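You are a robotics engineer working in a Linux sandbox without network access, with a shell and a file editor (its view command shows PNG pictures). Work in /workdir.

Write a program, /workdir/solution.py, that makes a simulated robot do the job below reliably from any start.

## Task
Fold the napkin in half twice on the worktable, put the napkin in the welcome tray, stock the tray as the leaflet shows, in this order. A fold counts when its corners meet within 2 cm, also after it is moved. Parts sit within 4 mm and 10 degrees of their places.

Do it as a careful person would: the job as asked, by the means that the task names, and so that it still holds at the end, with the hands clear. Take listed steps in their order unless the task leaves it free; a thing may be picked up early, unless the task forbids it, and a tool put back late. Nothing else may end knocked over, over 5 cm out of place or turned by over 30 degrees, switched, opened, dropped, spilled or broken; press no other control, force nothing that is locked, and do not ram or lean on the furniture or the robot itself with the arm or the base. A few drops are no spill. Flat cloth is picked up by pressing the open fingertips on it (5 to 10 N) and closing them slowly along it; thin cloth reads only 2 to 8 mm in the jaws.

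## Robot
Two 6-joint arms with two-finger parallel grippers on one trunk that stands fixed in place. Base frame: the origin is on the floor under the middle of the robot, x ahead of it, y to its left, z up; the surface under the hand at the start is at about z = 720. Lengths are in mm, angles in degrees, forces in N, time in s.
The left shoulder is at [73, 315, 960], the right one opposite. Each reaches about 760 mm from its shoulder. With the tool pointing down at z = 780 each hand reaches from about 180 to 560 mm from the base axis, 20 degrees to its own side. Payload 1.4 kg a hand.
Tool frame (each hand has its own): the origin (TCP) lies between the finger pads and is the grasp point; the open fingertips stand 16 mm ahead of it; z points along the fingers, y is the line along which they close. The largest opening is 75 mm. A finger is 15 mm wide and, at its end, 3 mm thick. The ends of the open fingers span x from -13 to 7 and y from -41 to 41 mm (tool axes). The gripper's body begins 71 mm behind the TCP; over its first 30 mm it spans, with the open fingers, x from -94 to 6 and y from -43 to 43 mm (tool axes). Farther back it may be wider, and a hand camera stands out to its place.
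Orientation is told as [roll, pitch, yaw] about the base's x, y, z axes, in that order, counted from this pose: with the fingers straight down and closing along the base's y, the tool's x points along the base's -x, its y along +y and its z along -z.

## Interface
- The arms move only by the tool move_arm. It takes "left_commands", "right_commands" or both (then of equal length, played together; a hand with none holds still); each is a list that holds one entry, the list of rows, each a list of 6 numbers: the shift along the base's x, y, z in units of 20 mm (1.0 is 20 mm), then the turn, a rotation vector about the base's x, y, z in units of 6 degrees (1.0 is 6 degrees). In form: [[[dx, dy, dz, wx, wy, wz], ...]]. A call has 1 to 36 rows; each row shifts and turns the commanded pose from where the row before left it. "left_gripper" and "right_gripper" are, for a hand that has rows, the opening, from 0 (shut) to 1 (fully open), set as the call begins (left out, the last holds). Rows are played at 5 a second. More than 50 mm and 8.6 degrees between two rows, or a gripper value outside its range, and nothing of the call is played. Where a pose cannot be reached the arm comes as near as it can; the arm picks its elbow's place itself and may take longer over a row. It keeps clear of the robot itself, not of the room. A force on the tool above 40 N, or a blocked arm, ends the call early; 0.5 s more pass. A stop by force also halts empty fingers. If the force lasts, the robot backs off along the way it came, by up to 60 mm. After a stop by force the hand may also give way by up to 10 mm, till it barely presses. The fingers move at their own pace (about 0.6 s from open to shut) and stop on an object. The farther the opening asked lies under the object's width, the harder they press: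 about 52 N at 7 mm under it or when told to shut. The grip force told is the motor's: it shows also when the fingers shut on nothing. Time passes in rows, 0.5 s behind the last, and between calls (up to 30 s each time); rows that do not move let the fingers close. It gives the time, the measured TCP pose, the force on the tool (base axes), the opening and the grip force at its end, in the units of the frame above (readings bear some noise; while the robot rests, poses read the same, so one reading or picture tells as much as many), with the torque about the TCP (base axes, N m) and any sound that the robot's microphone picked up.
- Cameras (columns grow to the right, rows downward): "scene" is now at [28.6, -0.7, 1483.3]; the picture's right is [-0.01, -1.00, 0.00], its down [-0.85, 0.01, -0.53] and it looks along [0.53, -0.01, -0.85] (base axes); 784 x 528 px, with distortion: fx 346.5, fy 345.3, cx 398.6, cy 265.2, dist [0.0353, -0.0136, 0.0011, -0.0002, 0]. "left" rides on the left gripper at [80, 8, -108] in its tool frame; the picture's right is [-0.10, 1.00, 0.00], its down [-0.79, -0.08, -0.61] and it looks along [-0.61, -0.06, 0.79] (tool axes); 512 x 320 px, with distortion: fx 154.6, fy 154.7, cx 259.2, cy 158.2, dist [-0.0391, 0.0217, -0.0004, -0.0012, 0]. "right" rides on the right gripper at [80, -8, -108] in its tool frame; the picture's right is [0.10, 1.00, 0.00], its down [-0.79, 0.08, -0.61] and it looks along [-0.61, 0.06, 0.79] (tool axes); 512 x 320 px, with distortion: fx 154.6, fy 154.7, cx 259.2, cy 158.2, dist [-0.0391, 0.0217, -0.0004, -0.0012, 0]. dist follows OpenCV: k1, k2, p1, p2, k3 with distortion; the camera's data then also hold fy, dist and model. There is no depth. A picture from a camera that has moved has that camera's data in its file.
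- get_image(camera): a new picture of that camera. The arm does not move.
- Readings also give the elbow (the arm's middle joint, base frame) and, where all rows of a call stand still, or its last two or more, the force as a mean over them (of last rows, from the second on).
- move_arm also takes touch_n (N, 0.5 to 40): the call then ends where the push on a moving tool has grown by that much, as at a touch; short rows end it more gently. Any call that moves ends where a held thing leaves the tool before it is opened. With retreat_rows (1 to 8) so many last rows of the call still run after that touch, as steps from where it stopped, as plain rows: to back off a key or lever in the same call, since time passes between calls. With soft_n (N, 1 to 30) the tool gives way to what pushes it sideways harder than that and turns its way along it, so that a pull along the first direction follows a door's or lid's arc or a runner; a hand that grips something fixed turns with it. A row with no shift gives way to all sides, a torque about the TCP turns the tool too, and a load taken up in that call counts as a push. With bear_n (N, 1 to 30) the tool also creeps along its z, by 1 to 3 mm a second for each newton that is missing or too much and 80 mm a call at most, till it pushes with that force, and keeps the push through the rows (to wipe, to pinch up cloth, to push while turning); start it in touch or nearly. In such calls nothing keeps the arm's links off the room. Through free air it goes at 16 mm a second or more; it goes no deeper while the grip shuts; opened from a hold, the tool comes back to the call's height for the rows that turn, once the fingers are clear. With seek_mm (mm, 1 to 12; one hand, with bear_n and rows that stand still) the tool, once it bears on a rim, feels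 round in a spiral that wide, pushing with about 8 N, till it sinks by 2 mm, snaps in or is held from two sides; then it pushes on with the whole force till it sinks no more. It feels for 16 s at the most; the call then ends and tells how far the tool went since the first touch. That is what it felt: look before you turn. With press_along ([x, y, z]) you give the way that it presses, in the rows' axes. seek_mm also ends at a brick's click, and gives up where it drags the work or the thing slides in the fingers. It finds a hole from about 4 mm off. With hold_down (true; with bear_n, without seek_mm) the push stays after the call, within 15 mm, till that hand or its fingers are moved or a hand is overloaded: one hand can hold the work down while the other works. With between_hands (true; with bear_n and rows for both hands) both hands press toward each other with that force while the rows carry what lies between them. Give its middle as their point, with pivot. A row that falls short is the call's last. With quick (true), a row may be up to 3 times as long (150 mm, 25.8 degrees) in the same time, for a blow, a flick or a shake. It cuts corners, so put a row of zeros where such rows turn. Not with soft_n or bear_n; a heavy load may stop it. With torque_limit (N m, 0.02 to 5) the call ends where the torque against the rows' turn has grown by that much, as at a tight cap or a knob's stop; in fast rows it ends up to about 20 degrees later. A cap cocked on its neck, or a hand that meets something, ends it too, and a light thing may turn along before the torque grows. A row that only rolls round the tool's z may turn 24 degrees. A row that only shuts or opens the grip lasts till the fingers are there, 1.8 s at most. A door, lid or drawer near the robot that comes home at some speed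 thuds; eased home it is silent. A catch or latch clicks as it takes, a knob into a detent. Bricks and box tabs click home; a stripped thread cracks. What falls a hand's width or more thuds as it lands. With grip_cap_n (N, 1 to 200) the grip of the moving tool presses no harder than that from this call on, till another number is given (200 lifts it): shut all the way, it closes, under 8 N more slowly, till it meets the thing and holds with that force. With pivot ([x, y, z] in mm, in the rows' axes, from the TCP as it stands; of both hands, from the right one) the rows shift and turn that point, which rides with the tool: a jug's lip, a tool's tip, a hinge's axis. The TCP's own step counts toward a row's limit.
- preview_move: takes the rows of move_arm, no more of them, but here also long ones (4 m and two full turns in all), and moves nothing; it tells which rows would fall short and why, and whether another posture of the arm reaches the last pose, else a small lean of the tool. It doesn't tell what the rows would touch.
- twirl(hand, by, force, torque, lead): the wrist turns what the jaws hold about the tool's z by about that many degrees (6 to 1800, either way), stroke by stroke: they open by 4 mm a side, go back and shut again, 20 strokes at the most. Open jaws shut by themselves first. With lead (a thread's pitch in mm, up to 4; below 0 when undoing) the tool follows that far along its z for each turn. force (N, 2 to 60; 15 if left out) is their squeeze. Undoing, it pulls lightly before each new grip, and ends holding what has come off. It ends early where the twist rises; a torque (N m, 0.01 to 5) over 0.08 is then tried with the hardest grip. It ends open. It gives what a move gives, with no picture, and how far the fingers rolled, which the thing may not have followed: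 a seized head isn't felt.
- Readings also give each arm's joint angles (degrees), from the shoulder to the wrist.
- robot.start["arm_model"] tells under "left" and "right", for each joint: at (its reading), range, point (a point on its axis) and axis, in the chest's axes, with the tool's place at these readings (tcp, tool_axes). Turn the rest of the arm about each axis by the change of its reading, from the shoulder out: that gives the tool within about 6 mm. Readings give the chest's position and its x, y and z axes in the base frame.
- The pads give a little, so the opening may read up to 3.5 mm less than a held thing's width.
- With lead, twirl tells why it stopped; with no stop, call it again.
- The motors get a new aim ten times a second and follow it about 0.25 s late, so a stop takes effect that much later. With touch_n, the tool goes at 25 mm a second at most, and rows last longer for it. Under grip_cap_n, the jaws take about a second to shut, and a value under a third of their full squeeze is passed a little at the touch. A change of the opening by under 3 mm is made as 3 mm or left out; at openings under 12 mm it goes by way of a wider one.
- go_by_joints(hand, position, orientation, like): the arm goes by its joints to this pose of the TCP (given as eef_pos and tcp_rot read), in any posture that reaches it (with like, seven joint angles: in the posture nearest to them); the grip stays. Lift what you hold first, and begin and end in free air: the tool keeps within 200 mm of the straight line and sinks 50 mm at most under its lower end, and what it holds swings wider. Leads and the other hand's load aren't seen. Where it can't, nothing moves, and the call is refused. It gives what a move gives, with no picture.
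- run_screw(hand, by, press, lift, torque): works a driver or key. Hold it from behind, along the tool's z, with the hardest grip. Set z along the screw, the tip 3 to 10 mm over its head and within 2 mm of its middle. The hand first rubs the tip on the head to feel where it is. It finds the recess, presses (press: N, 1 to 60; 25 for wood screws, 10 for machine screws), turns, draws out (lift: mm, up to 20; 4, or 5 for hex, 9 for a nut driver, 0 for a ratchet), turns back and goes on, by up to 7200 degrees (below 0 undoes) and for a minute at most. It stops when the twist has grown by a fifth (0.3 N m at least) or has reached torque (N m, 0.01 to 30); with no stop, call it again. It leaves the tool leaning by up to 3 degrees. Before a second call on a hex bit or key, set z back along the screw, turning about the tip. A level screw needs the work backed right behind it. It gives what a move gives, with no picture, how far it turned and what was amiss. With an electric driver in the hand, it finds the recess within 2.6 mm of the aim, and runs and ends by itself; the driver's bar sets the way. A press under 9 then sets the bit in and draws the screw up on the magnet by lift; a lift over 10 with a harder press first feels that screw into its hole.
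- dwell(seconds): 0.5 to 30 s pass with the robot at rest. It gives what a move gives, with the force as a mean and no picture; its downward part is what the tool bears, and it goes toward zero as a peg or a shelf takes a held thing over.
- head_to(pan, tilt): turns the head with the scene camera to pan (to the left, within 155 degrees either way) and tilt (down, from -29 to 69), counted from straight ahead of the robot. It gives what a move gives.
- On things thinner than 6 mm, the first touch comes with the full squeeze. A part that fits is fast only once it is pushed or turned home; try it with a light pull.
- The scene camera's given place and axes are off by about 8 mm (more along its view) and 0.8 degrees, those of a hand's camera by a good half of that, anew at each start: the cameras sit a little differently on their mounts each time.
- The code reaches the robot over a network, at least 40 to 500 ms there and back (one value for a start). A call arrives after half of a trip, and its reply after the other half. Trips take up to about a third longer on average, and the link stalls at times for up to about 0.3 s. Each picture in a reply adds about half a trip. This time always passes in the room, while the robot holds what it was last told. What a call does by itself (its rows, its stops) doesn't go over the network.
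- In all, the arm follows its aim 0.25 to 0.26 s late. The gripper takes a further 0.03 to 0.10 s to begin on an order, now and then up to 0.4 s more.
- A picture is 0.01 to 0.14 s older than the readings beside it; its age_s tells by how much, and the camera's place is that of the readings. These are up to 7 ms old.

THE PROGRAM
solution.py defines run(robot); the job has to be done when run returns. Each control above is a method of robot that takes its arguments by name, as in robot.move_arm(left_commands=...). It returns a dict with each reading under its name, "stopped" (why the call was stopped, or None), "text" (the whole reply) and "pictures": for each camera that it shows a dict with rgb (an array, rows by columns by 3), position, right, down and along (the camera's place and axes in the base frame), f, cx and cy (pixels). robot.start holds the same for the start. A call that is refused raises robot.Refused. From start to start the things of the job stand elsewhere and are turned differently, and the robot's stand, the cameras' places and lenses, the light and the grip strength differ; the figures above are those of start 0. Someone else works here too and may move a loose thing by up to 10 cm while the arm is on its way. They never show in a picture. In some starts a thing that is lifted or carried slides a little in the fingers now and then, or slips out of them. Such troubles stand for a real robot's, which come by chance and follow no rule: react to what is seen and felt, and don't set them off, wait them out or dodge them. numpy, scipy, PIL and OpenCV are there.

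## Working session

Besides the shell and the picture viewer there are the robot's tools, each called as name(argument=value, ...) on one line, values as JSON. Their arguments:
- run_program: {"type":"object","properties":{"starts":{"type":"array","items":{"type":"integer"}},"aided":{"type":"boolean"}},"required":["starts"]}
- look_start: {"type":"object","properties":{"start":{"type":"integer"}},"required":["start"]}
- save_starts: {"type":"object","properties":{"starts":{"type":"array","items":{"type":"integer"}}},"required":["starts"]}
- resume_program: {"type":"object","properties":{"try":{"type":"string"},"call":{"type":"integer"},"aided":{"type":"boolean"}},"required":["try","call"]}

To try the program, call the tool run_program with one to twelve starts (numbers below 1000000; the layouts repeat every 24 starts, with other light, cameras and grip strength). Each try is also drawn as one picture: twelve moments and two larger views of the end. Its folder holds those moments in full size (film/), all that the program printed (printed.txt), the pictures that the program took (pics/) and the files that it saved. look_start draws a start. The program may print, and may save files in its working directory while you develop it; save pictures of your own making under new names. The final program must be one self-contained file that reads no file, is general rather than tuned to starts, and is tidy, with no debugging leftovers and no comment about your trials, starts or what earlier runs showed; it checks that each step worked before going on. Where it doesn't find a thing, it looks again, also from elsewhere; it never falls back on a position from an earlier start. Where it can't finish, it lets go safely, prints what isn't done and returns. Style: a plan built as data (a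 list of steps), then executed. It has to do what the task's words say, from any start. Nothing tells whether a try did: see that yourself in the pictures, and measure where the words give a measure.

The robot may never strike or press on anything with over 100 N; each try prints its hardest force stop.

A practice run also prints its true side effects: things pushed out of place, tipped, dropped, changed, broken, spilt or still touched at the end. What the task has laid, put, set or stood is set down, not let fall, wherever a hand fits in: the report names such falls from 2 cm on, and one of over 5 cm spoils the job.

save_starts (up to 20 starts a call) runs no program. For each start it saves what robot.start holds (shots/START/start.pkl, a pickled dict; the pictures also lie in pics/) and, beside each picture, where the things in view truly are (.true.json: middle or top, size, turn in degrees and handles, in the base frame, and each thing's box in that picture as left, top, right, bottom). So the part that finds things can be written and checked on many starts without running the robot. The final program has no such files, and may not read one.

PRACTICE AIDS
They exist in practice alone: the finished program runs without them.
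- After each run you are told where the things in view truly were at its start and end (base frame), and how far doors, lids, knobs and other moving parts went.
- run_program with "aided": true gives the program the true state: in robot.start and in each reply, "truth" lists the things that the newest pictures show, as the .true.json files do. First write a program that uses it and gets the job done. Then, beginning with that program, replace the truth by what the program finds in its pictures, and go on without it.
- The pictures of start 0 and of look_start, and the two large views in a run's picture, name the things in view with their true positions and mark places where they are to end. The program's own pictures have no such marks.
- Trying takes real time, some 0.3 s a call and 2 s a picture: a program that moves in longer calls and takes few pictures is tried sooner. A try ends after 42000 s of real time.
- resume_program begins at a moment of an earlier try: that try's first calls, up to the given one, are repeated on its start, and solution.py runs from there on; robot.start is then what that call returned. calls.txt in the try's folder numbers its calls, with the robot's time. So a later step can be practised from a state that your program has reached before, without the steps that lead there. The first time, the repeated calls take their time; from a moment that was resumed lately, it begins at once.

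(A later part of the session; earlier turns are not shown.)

```bash
cd /workdir/dev; cat src/m_napkin.py
```

```text
# ---------------------------------------------------------------- handling the napkin

HALF = NAPKIN / 2
DRAG_HEIGHT = 14.0
SWIVEL_PRESS = 10.0
TRAY_SHIFT = 36.0
MOST_HANDLINGS = 110


@dataclass
class Pinch:
    """Where the fingertips meet the cloth, and the hand's yaw, opening and lean there.

    An `exact` pinch lies on a border between two stripes, by which the hand's picture guides it.
    With `ridge` the fingers press only till they are that near each other, and then shut on the raised cloth in the air.
    `lead` is how far the hand goes ahead as it lifts and draws the cloth. `anchor` points to a finger that is to stay in place.
    """
    point: np.ndarray
    yaw: float
    opening: float = 50.0
    lean: float = 0.0
    cost: float = 0.0
    press: float = 8.0
    squeeze: float = 60.0
    exact: bool = False
    ridge: float = 0.0
    lead: float = 0.0
    anchor: np.ndarray = None
    slide: np.ndarray = None

    @property
    def pose(self):
        return by_nib(self.point, tool(self.yaw, self.lean))


@dataclass
class Lay:
    """A planned lift of the napkin through the stops of `rise`, and its way down through the points of `slope`.

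    A stop gives, for each hand, the point of its nib and its orientation. `across` points from the right hand to the left.
    """
    pinches: dict
    rise: list
    across: np.ndarray
    widest: float
    slope: list
    rolls: tuple = (0,) * 12

    def stop(self, middle, span, roll=0.0):
        ahead = turn(np.interp(middle[2] - TABLE_Z, [10, 75], [np.pi / 2, 0]) * Y) @ Z
        return {arm: (middle + arm.side * span / 2 * self.across + self.pinches[arm].lead * ahead, turn(np.radians(roll) * Y) @ R)
                for arm, (_, R) in self.rise[-1].items()}

    def descent(self, span):
        return [self.stop(point, span, roll) for point, roll in zip(self.slope, self.rolls)]


class ClothWork(Worker):
    """Pinching, hanging and laying cloth."""

    grips = failures = ()
    handlings = 0

    def see_cloth(self):
        self.observe()
        self.lane = self.find_lane()
        self.kept_free = [patch_of_table(self.lane, X, 2 * NAPKIN, NAPKIN + 120)]
        return first([self.cloth], 'the napkin is not seen')

    def taken(self):
        """Points along the outlines of all that stands on the table."""
        return np.vstack([footprint(solid) for solid in self.things(self.tray) + [self.tray.hull]])

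    def from_lane(self, part):
        return min(patch_of_table(self.lane - 10 * X, X, NAPKIN + 70, NAPKIN).distance(footprint(solid)).min() for solid in part.solids())

    def find_lane(self):
        """The middle of the place between the tray and the board on which the open napkin is worked."""
        outlines = [footprint(solid) for solid in (self.tray.hull, *self.board.solids())]

        def merit(middle):
            tray, board = (patch_of_table(middle, X, NAPKIN + 40, NAPKIN).distance(outline).min() for outline in outlines)
            return min(tray - 8, board + 4, 40) - abs(middle[1]) / 8

        return max((np.array([max(self.table.low[0] + 168, 420), y, TABLE_Z]) for y in range(-220, 221, 4)), key=merit)

    def pinch_options(self, arm, wish, spread, leans):
        """Pinches like the wished one that an arm can make with both fingertips on the table, each with the arm's shape."""
        options, out = [], bearing(wish.point - arm.chain.base)
        for change, flip in itertools.product(range(-spread, spread + 1, 10), (0, 180)):
            yaw, last = out + wrap(wish.yaw + change + flip - out), None
            for lean in sorted(leans, key=abs) if abs(yaw - out) < (90 if spread > 20 else 130) else []:
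                if spread > 20 and last is not None and lean < last + 15:
                    continue
                cost = (change / (5 + spread / 4)) ** 2 + (lean / 35) ** 2 + (lean / 36) ** 6 + (abs(yaw - out) / 100) ** 4
                pinch = replace(wish, yaw=yaw, lean=lean, cost=cost)
                if self.can_press(arm, pinch) and self.can_rise(arm, pinch.pose):
                    last = lean
                    options.append((pinch, arm.shape(arm.joints(pinch.pose), wish.opening)))
        return options

    def can_press(self, arm, pinch):
        if pinch.slide is not None and not self.can_press(arm, replace(pinch, point=pinch.point + pinch.slide, slide=None)):
            return False
        q = arm.joints(pinch.pose, margin=9)
        if q is None or arm.joints(shifted(pinch.pose, -8 * Z), margin=7) is None:
            return False
        shape = arm.shape(q, pinch.opening)
        return clearance(shape, self.solids(self.board)) > 7 and clearance(shape, self.board.solids()) > 2

    def can_rise(self, arm, pose):
        try:
            return all(self.leaned(arm, nib_of(pose) + by * Z, pose[1], 7.0) for by in (70, 170))
        except Trouble:
            return False

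    def choose_pinches(self, wishes, spread, leans=range(-25, 41, 5)):
        """The best pinches like the wished ones that the hands can make together."""
        if sum(arm.side * wish.point[1] for arm, wish in wishes.items()) < -40 and len(wishes) > 1:
            return None
        options = [self.pinch_options(arm, wish, spread, leans) for arm, wish in wishes.items()]
        best, least = None, np.inf
        for choice in sorted(itertools.product(*options), key=lambda c: sum(pinch.cost for pinch, _ in c)):
            pinches, shapes = zip(*choice)
            cost = sum(pinch.cost for pinch in pinches)
            if cost > least:
                break
            gap = gap_between(*shapes) if len(shapes) > 1 else np.inf
            cost += 0.2 * max(ARM_GAP + 12 - gap, 0)
            if gap > ARM_GAP and cost < least:
                best, least = dict(zip(wishes, pinches)), cost
        return best

    def holding(self, stop, margins=(11.0,)):
        """Poses for a stop, leaned as reach and room need it."""
        for margin, gap, least in itertools.product(margins, (ARM_GAP + 10, ARM_GAP), (-30, 10, 20, 30, 40)):
            try:
                poses = {arm: self.leaned(arm, point, R, margin, least, margin, 4.0) for arm, (point, R) in stop.items()}
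            except Trouble:
                continue
            if self.gap(poses, 5) > gap - 11 + margin:
                return poses
        raise Trouble('the hands cannot hold the napkin there')

    def clear_between(self, start, end):
        """Whether the arms have room on the straight way between two sets of poses."""
        for t in (0.5, 0.25, 0.75):
            poses = {arm: blend(start[arm], end[arm], t) for arm in start}
            joints = {arm: arm.joints(pose, margin=5) for arm, pose in poses.items()}
            if any(q is None or self.room(arm, q, 4.0) < 5 for arm, q in joints.items()) or self.gap(poses, 5) < ARM_GAP - 6:
                return False
        return True

    def carry(self, stops, **options):
        poses = [self.holding(stop, (11.0, 7.0, 3.0)) for stop in stops]
        self.body.move({arm: [p[arm] for p in poses] for arm in stops[0]}, **options)

    def approach(self, pinches):
        """Brings open fingertips to just above the cloth. Returns the poses in which they will touch it."""
        self.travel({arm: self.raised(arm, pinch.pose, 70) for arm, pinch in pinches.items()},
                    {arm: pinch.opening for arm, pinch in pinches.items()})
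        for arm in pinches:
            self.look(arm)
        poses = {arm: self.leaned(arm, pinch.point, pinch.pose[1], 6.0) for arm, pinch in pinches.items()}
        self.hover(poses)
        return poses

    def hover(self, poses, move=True):
        over = {arm: shifted(pose, 12 * Z) for arm, pose in poses.items()}
        if move:
            self.body.move({arm: [pose] for arm, pose in over.items()}, pace=18)
        self.body.settle(over, within=1.2, rounds=3, degrees=1.0)

    def off_border(self, arm, pinch):
        """How far beyond the border of an exact pinch the middle of the fingertips is, along their closing line."""
        across, tips = heading(pinch.yaw + 90), arm.pose[0] + arm.pose[1] @ TIP_APEXES.mean(0)
        phase = stripe_phase(self.glance(arm), arm.own_pixels(), at_height(tips, min(tips[2], TABLE_Z + 2)), across)
        return wrap(phase - math.copysign(CHECK / 4, self.cloth.phase(pinch.point, across)), CHECK)

    def press(self, pinches):
        """Presses open fingertips on the cloth, anew where they miss an exact pinch. Returns their poses."""
        poses = self.approach(pinches)

        def correct(arm, hovered, miss):
            across = heading(pinches[arm].yaw + 90)
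            poses[arm] = shifted(poses[arm], ((hovered - poses[arm][0]) @ across - miss) * across)

        for arm in [arm for arm, pinch in pinches.items() if pinch.exact]:
            miss = self.off_border(arm, pinches[arm])
            HOOK('miss', 'hover', arm, pinches[arm], miss)
            correct(arm, arm.pose[0], miss)
            self.hover({arm: poses[arm]}, abs(miss) > 4)
        arms = list(pinches)
        for allowed in (1.6, 2.0, 2.5, np.inf):
            hovered = {arm: arm.pose[0] for arm in arms}
            self.body.move({arm: [shifted(poses[arm], -2 * Z)] for arm in arms}, pace=8, rest=3, pressing=True,
                           push={arm: -pinches[arm].press * (Z + 0.6 * flat(poses[arm][1][:, 2])) for arm in arms})
            misses = {arm: self.off_border(arm, pinches[arm]) for arm in arms if pinches[arm].exact}
            for arm, miss in misses.items():
                HOOK('miss', 'press', arm, pinches[arm], miss)
            arms = [arm for arm, miss in misses.items() if abs(miss) > allowed]
            if not arms:
                break
            for arm in arms:
                correct(arm, hovered[arm], misses[arm])
            self.body.move({arm: [shifted(arm.pose, 12 * Z)] for arm in arms}, pace=8)
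            self.hover({arm: poses[arm] for arm in arms})
        return poses

    def raise_ridge(self, pinches, poses):
        """Pushes the cloth up between the fingers and takes the press off it. Returns the poses of the hands."""
        self.body.grip({arm: pinch.ridge for arm, pinch in pinches.items()}, rows=9, grip_cap_n=60)
        hindmost = min(pinch.lead for pinch in pinches.values())
        eased = {arm: shifted(pose, 6 * Z) for arm, pose in poses.items()}
        poses = {arm: shifted(pose, (pinches[arm].lead - hindmost) * Z) for arm, pose in eased.items()}
        for goals in (eased, poses):
            for _ in range(3):
                if not self.body.play({arm: arm.along_line(goal) for arm, goal in goals.items()}, pace=6):
                    break
        return poses

    def shut_on_anchor(self, arm, pinch):
        """Shuts the fingers in steps, which the hand follows, so that the anchored finger draws nothing along."""
        start, opening = arm.pose, arm.opening
        for share in (1 / 3, 2 / 3, 1):
            self.body.play({arm: arm.along_line(shifted(start, share * opening / 2 * pinch.anchor))}, pace=10, rest=2, pressing=True,
                           grips={arm: (1 - share) * opening}, grip_cap_n=pinch.squeeze)
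            HOOK('note', ('anchor', arm.opening, round((arm.pose[0] - start[0]) @ pinch.anchor - (opening - arm.opening) / 2, 1)))

    def pinch(self, pinches, lift=25.0):
        """Presses open fingertips on the cloth, shuts them and lifts. A light press takes the upper layer, a firm one all."""
        poses, like = self.press(pinches), next(iter(pinches.values()))
        HOOK('pressed', poses)
        if any(pinch.ridge for pinch in pinches.values()):
            poses = self.raise_ridge(pinches, poses)
            HOOK('ridge')
        elif like.anchor is not None:
            self.shut_on_anchor(*pinches, like)
        for _ in range(2):
            if not self.body.grip({arm: 0 for arm in poses}, rows=int(4 + max(arm.opening for arm in poses) / 6), grip_cap_n=like.squeeze)['stopped']:
                break
        HOOK('shut')
        self.body.move({arm: [self.raised(arm, pose, lift)] for arm, pose in poses.items()}, pace=15)
        HOOK('lifted')
        self.check_held(poses)

    @staticmethod
    def holds_cloth(arm):
        return 0.3 < arm.opening < 24 and arm.squeeze > 1

    def check_held(self, arms):
        if not all(map(self.holds_cloth, arms)):
            raise Trouble('the napkin is not in the fingers')

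    def let_go(self, arms, opening=30):
        if arms:
            self.grips = [nib_of(arm.pose) for arm in arms]
            self.body.grip({arm: max(opening, arm.opening) for arm in arms}, rows=3)
            self.lift_off(arms)

    def lift_off(self, arms):
        self.body.move({arm: [self.raised(arm, arm.pose, 35), self.raised(arm, shifted(arm.pose, 25 * arm.side * Y), 70)]
                        for arm in arms}, pace=20, rest=0)

    def stretch(self, lay):
        """Moves the hands apart till the cloth between them is taut. Returns how far apart they are."""
        def span():
            return (nib_of(self.left.pose) - nib_of(self.right.pose)) @ lay.across

        top = np.mean([point for point, _ in lay.rise[-1].values()], axis=0)
        while span() < lay.widest - 6:
            before, step = span(), min(lay.widest / 8, lay.widest - span())
            self.carry([lay.stop(top, before + step)], pace=10, pressing=True)
            self.check_held(self.arms)
            if span() < before + 0.5 * step:
                break
        return span()

    def plan_lay(self, pinches, slope, across, widest=0.0, follow=None, rolls=(0,) * 12):
        """How to lift the napkin and draw it down a slope, with the hands abreast along `across`.

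        The hands turn by the share `follow` of the cloth's turn; without it they turn as suits their reach.
        """
        middle = np.mean([pinch.point for pinch in pinches.values()], axis=0)
        top = at_height((middle + slope[0]) / 2, slope[0][2])
        line = sum(arm.side * (pinch.point - middle) for arm, pinch in pinches.items())
        spin = wrap(bearing(across) - bearing(line)) if widest else 0.0
        span = widest and np.clip(0.95 * norm(line), min(160, widest - 8), widest - 8)
        for share in (follow,) if follow else (1.0, 0.6, 0.2):
            rise = [{} for _ in range(4)]
            for arm, pinch in pinches.items():
                yaw, lean = pinch.yaw + share * spin, pinch.lean
                if not follow:
                    yaw, lean = -arm.side * share * np.clip(-arm.side * (pinch.yaw + spin), -35, 110), 0
                for stop, t, up in zip(rise, (0.1, 0.4, 0.7, 1), (0.45, 0.75, 0.9, 1)):
                    aside = arm.side * (norm(line) + t * (span - norm(line))) / 2 * heading(bearing(line) + t * spin) + pinch.lead * Z
                    stop[arm] = (middle + (top - middle) * [t, t, up] + aside,
                                 tool(pinch.yaw + t * (yaw - pinch.yaw), pinch.lean + t * (lean - pinch.lean)))
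            lay = Lay(pinches, rise, heading(bearing(line) + spin), widest, slope, rolls)
< truncated lines 300-564 >
...  for _ in range(3):
            if norm(goal - self.tray.centre) > 15:
                with contextlib.suppress(Trouble):
                    self.draw_tray(goal)
                self.observe()

    def return_tray(self):
        """Draws the tray back, if it has gone far from where it stood."""
        for _ in range(6):
            self.observe()
            off, spin = self.tray.centre - self.home.centre, wrap(self.home.yaw - self.tray.yaw)
            if norm(off) + 70 * abs(math.radians(spin)) < 46 and abs(spin) < 20:
                return
            with contextlib.suppress(Trouble):
                self.draw_tray(self.home.centre + 10 * unit(off), np.clip(spin, -15, 15))
        raise Trouble('the tray does not get back to its place')

    def in_order(self, cloth):
        """The napkin's corners, counter-clockwise, with the side that was last held between the second and the third."""
        corners = cloth.corners()
        k = np.linalg.norm((corners + np.roll(corners, -1, axis=0)) / 2 - np.mean(self.grips or corners[:1], axis=0), axis=1).argmin()
        return np.roll(corners, 1 - k, axis=0)

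    def measures(self):
        """The lengths of the napkin's sides and the bluntness of its corners, in order."""
        corners = self.in_order(self.cloth)
        return (np.linalg.norm(np.roll(corners, -1, axis=0) - corners, axis=1),
                np.linalg.norm(corners[:, None] - self.cloth.outline, axis=-1).min(1))

    def lies_open(self):
        if len(self.grips) < 2 or self.cloth.area < (0.94 - self.leeway / 200) * NAPKIN ** 2:
            return False
        (a, b, c, d), (sides, blunt) = self.in_order(self.cloth), self.measures()
        return abs(unit(b - a + c - d)[0]) > 0.85 and np.abs(sides - NAPKIN).max() < 13 + self.leeway and max(blunt) < 10 + self.leeway

    def is_strip(self):
        """Whether the napkin is folded in half with its corners together: else one layer would stand out."""
        sides, blunt = self.measures()
        return (np.abs(sides - [145, 288, 145, 291]) < np.add([9, 13, 9, 13], self.leeway)).all() and max(blunt[[0, 3]]) < 14 + self.leeway

    def is_packet(self):
        """Whether the napkin is folded twice with its corners together."""
        sides, blunt = self.measures()
        return (np.abs(sides - [151, 142, 151, 147]) < 8.5 + self.leeway).all() and blunt[self.open_corner] < 12 + self.leeway

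    def lies_in_tray(self):
        inside = np.abs((self.cloth.outline - self.tray.bed) @ self.tray.axes)[:, :2] < BED_LONG / 2 + 3
        return inside.all() and (np.abs(self.cloth.sides() - 150) < 19 + self.leeway).all()

    def over_edge(self, end, hanging, dip):
        """The way for hanging cloth down in front of the table and then over the edge, which strokes it flat."""
        near = self.table.low[0]
        x = max(near - 55, 204)
        return [np.array([x, end[1], TABLE_Z + z]) for x, z in
                ((x, hanging + 45), (x, hanging - dip), (near + 25, 0.6 * (hanging - dip)), (end[0] - 40, 16), (end[0], 6))]

    def dips(self):
        """How far hanging cloth may be let down in front of the table."""
        return (60, -15) if self.table.low[0] > 245 else (-15,)

    def abreast(self, wishes, leans):
        return self.choose_pinches(dict(zip(self.arms, sorted(wishes, key=lambda wish: -wish.point[1]))), 0, leans)

    def tracks(self, wide, long):
        """Middles of free tracks from the table's near edge: roomy ones near the robot's middle first."""
        x, found, taken = self.table.low[0] + long / 2 + 8, [], self.taken()
        for spare, y in itertools.product((60, 30, 10, -10, -25), sorted(range(-220, 221, 5), key=abs)):
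            if all(abs(y - other) >= 15 for other in found) and patch_of_table(np.array([x, y, TABLE_Z]), X, long, wide + spare).distance(taken).min() > 0:
                found.append(y)
        return found

    def folds(self, pinches, wide, ahead):
        """Lays that take cloth by its middle line, so that its halves hang side by side."""
        for dip, y, far in itertools.product(self.dips(), self.tracks(wide, ahead), (ahead, 175)) if pinches else ():
            way = self.over_edge(np.array([self.table.low[0] + far, y, TABLE_Z]), HALF - 10, dip)
            widest = norm(pinches[self.left].point - pinches[self.right].point) + 10
            for rolls in ((0, 0, 0, 20, 20), (30, 35, 30, 20, 20)):
                yield self.plan_lay(pinches, way, Y, widest, 1.0, rolls)

    def swivels(self, middle, closed):
        """Ways for both hands to turn the strip under their fingertips, so that one end points at the robot."""
        choices, taken = [], self.taken()
        for angle, way, x, y in itertools.product((60, 75, 90), (1, -1), range(165, 211, 15), range(-140, 141, 20)):
            place, spin = np.array([self.table.low[0] + x, y, TABLE_Z]), wrap(way * angle - bearing(closed))
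            choices.append((norm(place - middle) + 3 * (90 - angle) + 0.5 * abs(spin) + 0.5 * abs(y) + x, place, spin, way))
        for spare, (_, place, spin, way) in itertools.product((12, -10, -30), sorted(choices, key=lambda choice: choice[0])):
            stops = [(middle + t * (place - middle), bearing(closed) + t * spin) for t in np.linspace(0, 1, 7)]
            stops[-1] = place, stops[-1][1] + 5 * np.sign(spin)
            if all(patch_of_table(point, heading(yaw), HALF + spare, NAPKIN + spare).distance(taken).min() > 0 for point, yaw in stops[:1:-1]):
                across = HALF / 2 * heading(bearing(closed) + spin)
                if self.abreast(self.across_strip(place + across, place - across), range(20, 46, 5)):
                    yield self.presses(stops)

    def presses(self, stops):
        """The hands' ways for moving the strip through stops of its middle and its heading."""
        def ways(arm):
            points = [point + arm.side * (95 + 0.5 * k) * heading(yaw + 90) for k, (point, yaw) in enumerate(stops)]
            start = bearing(points[3] - arm.chain.base) - stops[3][1]
            for change, lean in itertools.product((0, -20 * arm.side), (0, 10, 20, 30, 40)):
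                way = [Pinch(point, start + change + yaw, 20, lean) for point, (_, yaw) in zip(points, stops)]
                if all(self.can_press(arm, pinch) for pinch in way[::-1]):
                    yield way, [arm.shape(arm.joints(pinch.pose), 20) for pinch in way]

        for choice in sorted(itertools.product(*map(ways, self.arms)), key=lambda choice: sum(way[0].lean for way, _ in choice)):
            both, shapes = zip(*choice)
            if min(map(gap_between, *shapes)) > ARM_GAP:
                return dict(zip(self.arms, both))
        return None

    def swivel(self):
        cloth, (a, b, c, d) = self.cloth, self.in_order(self.cloth)
        ways = self.planned(functools.partial(self.swivels, cloth.middle, np.cross(unit(c - b + d - a), Z)), 'there is no room to turn the napkin')
        self.handlings += 1
        HOOK('plan', {arm: way[0] for arm, way in ways.items()})
        poses = self.approach({arm: way[0] for arm, way in ways.items()})
        self.body.move({arm: [pose] for arm, pose in poses.items()}, pace=8, rest=3, push=dict.fromkeys(ways, -SWIVEL_PRESS * Z), pressing=True)
        self.body.move({arm: [pinch.pose for pinch in way[1:]] for arm, way in ways.items()}, pace=14, bear=-SWIVEL_PRESS * Z)
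        self.let_go(self.arms, 20)
        way = ways[self.left]
        self.grips = [np.mean(self.grips, axis=0) + turn(np.radians(way[-1].yaw - way[0].yaw) * Z) @ ((b + c) / 2 - cloth.middle)]

    def fold_once(self):
        a, b, c, d = self.in_order(self.cloth)
        ends = self.cloth.on_border([a + HALF * unit(b - a), d + HALF * unit(c - d)], unit(b - a + c - d))
        HOOK('ends', ends)
        along = unit(ends[1] - ends[0])
        wishes = [Pinch(end + 17 * way, bearing(along), 44, exact=True) for end, way in zip(ends, (along, -along))]
        self.lay(self.planned(lambda: (lay for least in (10, 20, -25) for lay in self.folds(self.abreast(wishes, range(least, 41, 5)), NAPKIN, 235)),
                              'there is no room to fold the napkin'))
        self.layers = 2

    @staticmethod
    def across_strip(closed, free):
        """Pinches that raise both layers of the strip between a point of its closed edge and one of its hems."""
        across = unit(free - closed)
        return [Pinch(closed + 14 * across, bearing(across), 44, press=10, exact=True, lead=15),
                Pinch(free - 19 * across, bearing(across), 74, press=20, exact=True, ridge=26, lead=-15)]

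    def fold_again(self):
        a, b, c, d = self.in_order(self.cloth)
        closed, free = self.cloth.on_border([(b + c) / 2, (a + d) / 2], unit(c - b + d - a))
        HOOK('note', ('snap', [round(norm(p - q), 1) for p, q in zip((closed, free), [(b + c) / 2, (a + d) / 2])]))
        self.lay(self.planned(lambda: self.folds(self.abreast(self.across_strip(closed, free), range(20, 46, 5)), HALF, 210),
                              'there is no room to fold the napkin again'))
        self.layers, self.open_corner = 4, 3 if free[1] > closed[1] else 0

    def inside_corners(self, cloth, by):
        """The point that lies so far inside the stack of the four corners."""
        corner = self.in_order(cloth)[self.open_corner]
        return corner + by * unit(cloth.middle - corner)

    def pat(self):
        """Presses the stack of corners flat."""
        point = self.inside_corners(self.cloth, 12)
        pinches = first((self.choose_pinches({arm: Pinch(point, 0, 8)}, 80) for arm in sorted(self.arms, key=lambda arm: -arm.side * point[1])),
                        'no hand reaches the corners')
        HOOK('plan', pinches)
        for arm, pose in self.approach({arm: replace(pinch, point=point + 15 * Z) for arm, pinch in pinches.items()}).items():
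            self.body.move({arm: [shifted(pose, -12 * Z)]}, pace=6, rest=3, push={arm: -10 * Z}, pressing=True)
            self.body.call('dwell', seconds=2)
            self.body.move({arm: [self.raised(arm, pose, 45)]}, pace=12)

    def unfold_strip(self, cloth):
        """Takes the upper layer by its hem and draws the napkin out again."""
        a, b, c, d = self.in_order(cloth)
        inward = unit(b - a + c - d)
        for ends in sorted([(a, d), (d, a)], key=lambda ends: -ends[0][1]):
            along = unit(ends[1] - ends[0])
            yield from self.drawn_out({arm: Pinch(end + 24 * way + 28 * inward, bearing(along), 36)
                                       for arm, end, way in zip(self.arms, ends, (along, -along))}, -np.sign(np.cross(along, inward)[2]), 20)

    def unfold_packet(self, cloth):
        """Takes the upper layer near its corners and hangs the napkin from there."""
        corners = self.in_order(cloth)
        stack, closed = corners[self.open_corner], corners[3 - self.open_corner]
        along = unit(closed - stack)
        inward = unit(corners[1] - corners[0] + corners[2] - corners[3])
        wishes = [Pinch(stack + 22 * along + 32 * inward, bearing(along), 36), Pinch(closed - 12 * along + 32 * inward, bearing(along), 44)]
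        if self.tray.hull.distance(cloth.middle) > 60:
            yield from self.drawn_out(dict(zip(self.arms, sorted(wishes, key=lambda wish: -wish.point[1]))), 1, 20)
        for by, arm in itertools.product((46, 60, 75, 100), sorted(self.arms, key=lambda arm: -arm.side * cloth.middle[1])):
            point = self.inside_corners(cloth, by)
            yield from self.drawn_aslant(arm, Pinch(at_height(point, min(self.tray.floor(point), BED_Z) + 3), 0, 34))

    def drag_way(self, pinch, middle, tray, way):
        """The stops that draw the folded napkin over the rim, so that it enters the tray along `way`."""
        start, end = pinch.point, tray.bed + 52 * way
        knee = tray.bed - min(190, 0.6 * norm(flat(tray.bed - start))) * way
        t = np.linspace(0, 1, 60)[:, None]
        curve = (1 - t) ** 3 * start + 3 * t * (1 - t) * knee + t ** 3 * end
        marks = np.r_[0, np.cumsum(np.linalg.norm(np.diff(curve, axis=0), axis=1))]
        stops, behind, yaw = [], middle, pinch.yaw
        for last, point in itertools.pairwise(resampled(curve, marks, np.linspace(0, marks[-1], int(marks[-1] / 30) + 2))):
            yaw += wrap(bearing(point - behind) - bearing(last - behind))
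            behind = point - unit(flat(point - behind)) * 1.3 * norm(start - middle)
            over = np.interp(tray.hull.distance(at_height(point, TABLE_Z)), [30, 120], [RIM_Z + 28, TABLE_Z + DRAG_HEIGHT])
            stops.append((at_height(point, min(over, RIM_Z + 12 + 0.2 * norm(flat(point - end)))), yaw))
        return stops + [(at_height(end + 6 * way, BED_Z + 8), yaw)]

    def by_last_fold(self):
        """A pinch with one finger on the folded napkin, against which the other one sweeps up the last fold."""
        _, b, c, _ = self.in_order(self.cloth)
        inward = np.cross(Z, unit(c - b))
        return Pinch((b + c) / 2 + 10 * inward, bearing(c - b), 40, press=10, squeeze=20, anchor=inward)

    def put_in_tray(self):
        """Takes the folded napkin by the middle of its last fold and draws it into the tray."""
        arm, cloth, tray, wish = self.right, self.cloth, self.tray, self.by_last_fold()
        inward = unit(cloth.middle - wish.point)
        choices = []
        for (pinch, _), k in itertools.product(self.pinch_options(arm, wish, 10, range(0, 41, 5)), range(4)):
            way = heading(tray.yaw + 90 * k)
            veer = abs(wrap(bearing(way) - bearing(tray.bed - pinch.point)))
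            if veer < 75:
                choices.append((pinch.cost + (veer / 40) ** 2 + (wrap(bearing(way) - bearing(-inward)) / 70) ** 2, pinch, way))
        for _, pinch, way in sorted(choices, key=lambda choice: choice[0]):
            stops = self.drag_way(pinch, cloth.middle, tray, way)
            for follow, roll in itertools.product((1.0, 0.7), (20, 0)):
                plan = [{arm: (point, turn(np.radians(roll) * max(0, (i + 4 - len(stops)) / 3) * np.cross(Z, way))
                               @ tool(pinch.yaw + follow * (yaw - pinch.yaw), pinch.lean * max(1 - i / 4, 0)))}
                        for i, (point, yaw) in enumerate(stops)]
                try:
                    for stop in plan:
                        self.holding(stop, (7.0,))
                except Trouble:
                    continue
                HOOK('plan', {arm: pinch})
                HOOK('note', ('drag', round(bearing(way)), follow, roll, round(stops[-1][1] - pinch.yaw)))
                try:
                    self.pinch({arm: pinch}, DRAG_HEIGHT)
                    self.carry(plan[:len(plan) // 3], pace=14, loaded=True)
                    HOOK('hang')
                    self.carry(plan[len(plan) // 3:], pace=14, loaded=True)
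                    HOOK('down')
                finally:
                    self.let_go([arm], 26)
                return
        raise Trouble('the tray is out of reach')
```

```bash
cd /workdir/dev; sed -n 298,566p src/m_napkin.py
```

```text
                                 tool(pinch.yaw + t * (yaw - pinch.yaw), pinch.lean + t * (lean - pinch.lean)))
            lay = Lay(pinches, rise, heading(bearing(line) + spin), widest, slope, rolls)
            try:
                for stop in [stop for apart in {span, widest} for stop in lay.descent(apart)[::-1] + [lay.stop(top, apart)]] + rise:
                    self.holding(stop)
                if all(self.clear_between(a, b) for a, b in itertools.pairwise(map(self.holding, lay.descent(span)))):
                    return lay
            except Trouble:
                continue
        return None

    def lay(self, lay):
        """Takes hold of the napkin, hangs it and lays it down again."""
        HOOK('plan', lay.pinches)
        arms = list(lay.pinches)
        self.handlings += 1
        try:
            self.pinch(lay.pinches)
            self.carry(lay.rise, pace=28)
            self.check_held(arms)
            span = self.stretch(lay) - lay.widest / 80 if lay.widest else 0
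            self.carry(lay.descent(span)[:1], pace=22, rest=3, loaded=True)
            self.check_held(arms)
            HOOK('hang')
            self.carry(lay.descent(span)[1:], pace=18, loaded=True)
            HOOK('down')
            self.failures = ()
        except Trouble:
            self.failures += (lay.pinches,)
            self.sink([arm for arm in arms if self.holds_cloth(arm)])
            raise
        finally:
            self.let_go([arm for arm in arms if arm.opening < 20 or nib_of(arm.pose)[2] < TABLE_Z + 40])

    def sink(self, arms):
        """Takes hands that still hold cloth down to the middle of the lane, if they can get there."""
        with contextlib.suppress(Trouble):
            if arms and max(nib_of(arm.pose)[2] for arm in arms) > TABLE_Z + 45:
                middle = np.mean([nib_of(arm.pose) for arm in arms], axis=0)
                self.carry([{arm: (at_height(self.lane + nib_of(arm.pose) - middle, z), arm.pose[1]) for arm in arms}
                            for z in (middle[2], TABLE_Z + 20)], pace=25, loaded=True)


class NapkinWork(ClothWork, PartWork):
    """Spreading and folding the napkin."""

    layers = 1
    home = None
    open_corner = removals = 0
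    chance = np.random.default_rng(0)

    @property
    def leeway(self):
        """How much more the napkin's shape may be off once it has been handled very often."""
        return max(self.handlings - 20, 0) / 10

    def long_slope(self, end, way, length, inside=-45):
        """A slope that starts as far back as there is room, at least so far `inside` the table's near edge."""
        room = end[0] - max(self.table.low[0] + inside, 185) if way[0] > 0 else self.table.low[0] + 345 - end[0]
        start = end - way * min(room / abs(way[0]), 1.4 * length)
        return [start + (length + 60) * Z, start + (length + 15) * Z, (start + end) / 2 + (length / 2 + 10) * Z, end + 5 * Z]

    def was_held(self, bend):
        return any(norm(flat(bend.point - grip)) < 80 for grip in self.grips)

    def drawn_out(self, wishes, side, spread=80):
        """Lays that draw the napkin out in its lane behind both hands: away from the robot (side 1) or toward it (-1)."""
        pinches = self.is_new(wishes) and self.choose_pinches(wishes, spread)
        ends = [self.lane + [side * (HALF - 8) + x, y, 0] for x, y in ((0, 0), (-12, 0), (0, 12), (0, -12), (-12, 20), (-12, -20), (25, 0))]
        for end in ends if pinches and side > 0 and self.dips()[0] > 0 else ():
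            yield self.plan_lay(pinches, self.over_edge(end, NAPKIN - 14, 130), Y, NAPKIN - 8)
        for end in ends if pinches else ():
            yield self.plan_lay(pinches, self.long_slope(end, side * X, NAPKIN - 14), Y, NAPKIN - 8)

    def hem_pinches(self, bends, side):
        """Pairs of pinches at the ends of a hem with what they lose in merit: the one that is hard to reach may move along the hem."""
        wishes = {arm: Pinch(*bend.hold) for arm, bend in zip(self.arms, bends)}
        yield 0, wishes
        far = max(self.arms, key=lambda arm: norm(wishes[arm].point - arm.chain.base))
        start, end = (bend.point for bend in (bends if far is self.left else bends[::-1]))
        inward = side * np.cross(Z, unit(bends[0].point - bends[1].point))
        for by in (60, 100):
            if norm(end - start) - by > 160:
                yield 20 + 0.8 * by, wishes | {far: Pinch(start + by * unit(end - start) + 16 * inward, bearing(inward), 44)}

    def two_hand_spreads(self, cloth, stale):
        """Lays that take the napkin by the ends of a hem and draw it out with that hem in front."""
        choices, share = [], cloth.area / NAPKIN ** 2
        best_spin = 90 * (stale % 4 == 2 and share > 0.8)
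        weight = np.interp(share, [0.5, 0.8], [0.2, 1.2]) + best_spin / 45
        for merit, start, end in cloth.hems()[:8] if share > 0.3 else cloth.far_sides():
            if min(start.hold[0][0], end.hold[0][0]) > self.table.low[0] + 15:
                held = self.was_held(start) + self.was_held(end)
                merit += (share < 0.75) * self.chance.normal(0, 15 * min(stale, 4)) - (0, 15 * stale, 250)[held]
                for side, bends in ((1, (end, start)), (-1, (start, end))):
                    spin = abs(wrap(90 * side - bearing(end.point - start.point)))
                    for loss, wishes in self.hem_pinches(bends, side) if spin < 130 else ():
                        choices.append((merit - loss - weight * abs(spin - best_spin) + 10 * side, side, wishes))
        for _, side, wishes in sorted(choices, key=lambda choice: -choice[0])[:30]:
            yield from self.drawn_out(wishes, side)

    def is_new(self, wishes):
        """Whether these pinches differ from those that have failed since the napkin last moved."""
        return not any(failed.keys() == wishes.keys() and all(norm(failed[arm].point - wish.point) < 12 for arm, wish in wishes.items())
                       for failed in self.failures)

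    def drawn_aslant(self, arm, wish):
        """Lays that draw the napkin out behind one hand."""
        pinches = self.is_new({arm: wish}) and self.choose_pinches({arm: wish}, 80)
        for angle, far in ((40, 160), (25, 140), (0, 120)) if pinches else ():
            way = heading(angle * arm.side)
            yield self.plan_lay(pinches, self.long_slope(self.lane + far * way, way, 1.2 * NAPKIN, 70), Y)

    def one_hand_spreads(self, cloth):
        """Lays that take the napkin by a sharp tip."""
        bends = [bend for bend in cloth.bends() if bend.hold[0][0] > self.table.low[0] + 15]
        for bend in sorted(bends, key=lambda bend: bend.angle - 60 * cloth.squareness(bend) + 150 * self.was_held(bend))[:4]:
            for arm in sorted(self.arms, key=lambda arm: -arm.side * bend.point[1]):
                yield from self.drawn_aslant(arm, Pinch(*bend.hold))

    def spreads(self, stale):
        """Lays that take folds out of the napkin. They differ as the count of `stale` ones, which did no good, rises."""
        cloth = self.cloth
        if self.layers == 2:
            yield from self.unfold_strip(cloth)
        if self.layers == 4:
            yield from self.unfold_packet(cloth)
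        if stale % 6 == 5 and cloth.area < 0.7 * NAPKIN ** 2:
            yield from self.one_hand_spreads(cloth)
        yield from self.two_hand_spreads(cloth, stale)
        yield from self.one_hand_spreads(cloth)
        yield from self.unfold_packet(cloth)

    def pull(self, ends):
        """Presses inside two opposite corners and draws the napkin taut. Then each hand in turn presses its corner flat."""
        way, by = unit(ends[0] - ends[1]), max(math.sqrt(2) * NAPKIN - norm(ends[0] - ends[1]), 0) / 2 + 6
        wishes = [Pinch(end - 30 * out, bearing(way), 10, slide=max(by, 20) * out) for end, out in zip(ends, (way, -way))]
        choices = filter(None, (self.choose_pinches(dict(zip(self.arms, order)), 80) for order in (wishes, wishes[::-1])))
        presses = first(sorted(choices, key=lambda two: sum(press.cost for press in two.values())), 'the corners are out of reach')
        HOOK('plan', presses)
        poses = self.approach(presses)

        def moved(arm, out, up):
            return self.leaned(arm, nib_of(arm.pose) + out * unit(presses[arm].slide) + up * Z, poses[arm][1], 3.0)

        self.body.move({arm: [shifted(pose, -Z)] for arm, pose in poses.items()}, pace=8, rest=3, push=dict.fromkeys(poses, -8 * Z), pressing=True)
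        self.body.move({arm: [moved(arm, by + 5, 0)] for arm in poses}, pace=8, rest=2, bear=-8 * Z)
        HOOK('pulled')
        for arm in poses:
            self.body.move({arm: [moved(arm, 0, 10), moved(arm, 20, 5), moved(arm, 20, 0)]}, pace=8, rest=3, push={arm: -8 * Z}, loaded=True)
        HOOK('ironed')
        self.lift_off(self.arms)

    def smooth(self):
        """Draws the napkin taut along its diagonals in turn, if it shows four corners, and for as long as that spreads it."""
        last, area = 0 * X, 0
        for count in range(4):
            cloth = self.see_cloth()
            if cloth.area < 0.74 * NAPKIN ** 2 or max(self.measures()[1]) > 22:
                return
            if count > 1 and (self.lies_open() or cloth.area < area + 1000):
                return
            ends = min(cloth.corners()[::2], cloth.corners()[1::2], key=lambda two: norm(two[0] - two[1]) + abs((two[0] - two[1]) @ last))
            self.pull(ends)
            last, area = unit(ends[0] - ends[1]), cloth.area

    def spread(self):
        """Hangs the napkin and lays it down till it lies open, at least once."""
        best = stale = 0
        self.see_cloth()
        while self.handlings < MOST_HANDLINGS:
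            try:
                self.clear_lane()
                self.lay(self.planned(functools.partial(self.spreads, stale), 'the napkin offers no place to take it by'))
                self.layers = 1
                self.smooth()
            except Trouble as trouble:
                HOOK('trouble', trouble)
                self.handlings += 1
            area = self.see_cloth().area
            if self.lies_open():
                return
            best, stale = (area, 0) if area > best + 2000 else (0.98 * best, stale + 1)
        raise Trouble('the napkin does not come to lie open')

    def put_aside(self, part):
        """Takes a part out of the napkin's way, if it has not failed too often."""
        self.removals += 1
        if self.removals < 16:
            with contextlib.suppress(Trouble):
                self.make(part, functools.partial(self.way_aside, part, np.array([self.table.low[0] + 110, self.lane[1] + 400, TABLE_Z])))
            self.see_cloth()

    def clear_lane(self):
        for _ in range(3):
            part = min(self.loose, key=self.from_lane)
            if self.from_lane(part) < 16:
                self.put_aside(part)

    def planned(self, plans, complaint):
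        """The first of the plans. Parts near the lane are taken away where that makes one possible."""
        for _ in range(3):
            loose = self.loose
            nearest = sorted(loose, key=self.from_lane)
            for count in range(4):
                self.loose = nearest[count:]
                try:
                    plan = next(filter(None, plans()), None)
                finally:
                    self.loose = loose
                if plan:
                    break
            if not plan:
                break
            if not count:
                return plan
            self.put_aside(nearest[count - 1])
        raise Trouble(complaint)

    def tray_shift(self):
        """How far to draw the tray: aside where the napkin lacks room beside it, and nearer where pockets are hard to reach."""
        (near, right), tray = self.table.low, footprint(self.tray.hull)
        seats = np.array([flat(Tray.seat(self.tray.rack, pocket)[0]) for pocket in range(len(POCKETS))])

        def merit(shift):
            moved = tray + shift
            width = footprint(self.board.solids()[0])[:, 1].min() - moved[moved[:, 0] < near + 350, 1].max(initial=-1e3)
            reach = np.linalg.norm(seats + shift - self.right.chain.base, axis=1).max()
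            outside = np.maximum([near + 10, right + 10] - moved[:, :2].min(0), 0).sum()
            effort = 0.45 * min(norm(shift), TRAY_SHIFT) + (norm(shift) > TRAY_SHIFT + 1) * (10 + 0.2 * norm(shift))
            return min(width, 365) - max(reach - 560, 0) - outside - effort

        return max([0 * X] + [by * heading(angle) for by in (TRAY_SHIFT, 70, 100, 130) for angle in range(0, 360, 15)], key=merit)

    def draw_tray(self, goal, spin=0.0):
        """Takes the tray by its rim and draws its middle to a point."""
        arm, tray, (w, h) = self.right, self.tray, TRAY_HALF
        shift, R = flat(goal - tray.centre), turn(np.radians(spin) * Z)

        def moved(pose):
            return tray.centre + shift + R @ (pose[0] - tray.centre), R @ pose[1]

        def cost(pinch):
            to_cloth = np.linalg.norm(self.cloth.outline - pinch.point, axis=1).min() if self.cloth else np.inf
            return pinch.cost + abs(np.cross(pinch.point - tray.centre, unit(shift))[2]) / 100 + max(35 - to_cloth, 0) / 5

        walls = [((x, RIM / 2 - h), 0) for x in (0, -60, 60)] + [((side * (w - RIM / 2), y), 90) for side in (1, -1) for y in (0, -65, -130)]
        pinch = first(sorted((pinch for place, yaw in walls
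                              for pinch, _ in self.pinch_options(arm, Pinch(tray.at(*place, RIM_Z - 11), tray.yaw + yaw, 36), 0, range(0, 41, 10))
                              if arm.joints(moved(pinch.pose), margin=7) is not None), key=cost), 'the rim of the tray is out of reach')
        HOOK('note', ('shift', shift.round(), spin, pinch.point.round(), pinch.lean))
        try:
            self.approach({arm: replace(pinch, point=pinch.point + 10 * Z)})
            self.body.move({arm: [pinch.pose]}, pace=8)
            self.body.grip({arm: 0}, rows=6, grip_cap_n=25)
            if abs(arm.opening - RIM) < 5:
                end = moved(arm.pose)
                self.body.move({arm: [end]}, pace=5, rest=2, bear=2 * unit(shift))
                self.tray = replace(tray, centre=tray.centre + shift + flat(arm.pose[0] - end[0]), yaw=tray.yaw + spin)
        finally:
            self.body.grip({arm: 30}, rows=3)
            self.body.move({arm: [self.raised(arm, arm.pose, 50)]}, pace=12)

    def shift_tray(self):
        """Draws the tray a little way, where that is needed."""
        self.home, goal = self.tray, self.tray.centre + self.tray_shift()
        for _ in range(3):
            if norm(goal - self.tray.centre) > 15:
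                with contextlib.suppress(Trouble):
```

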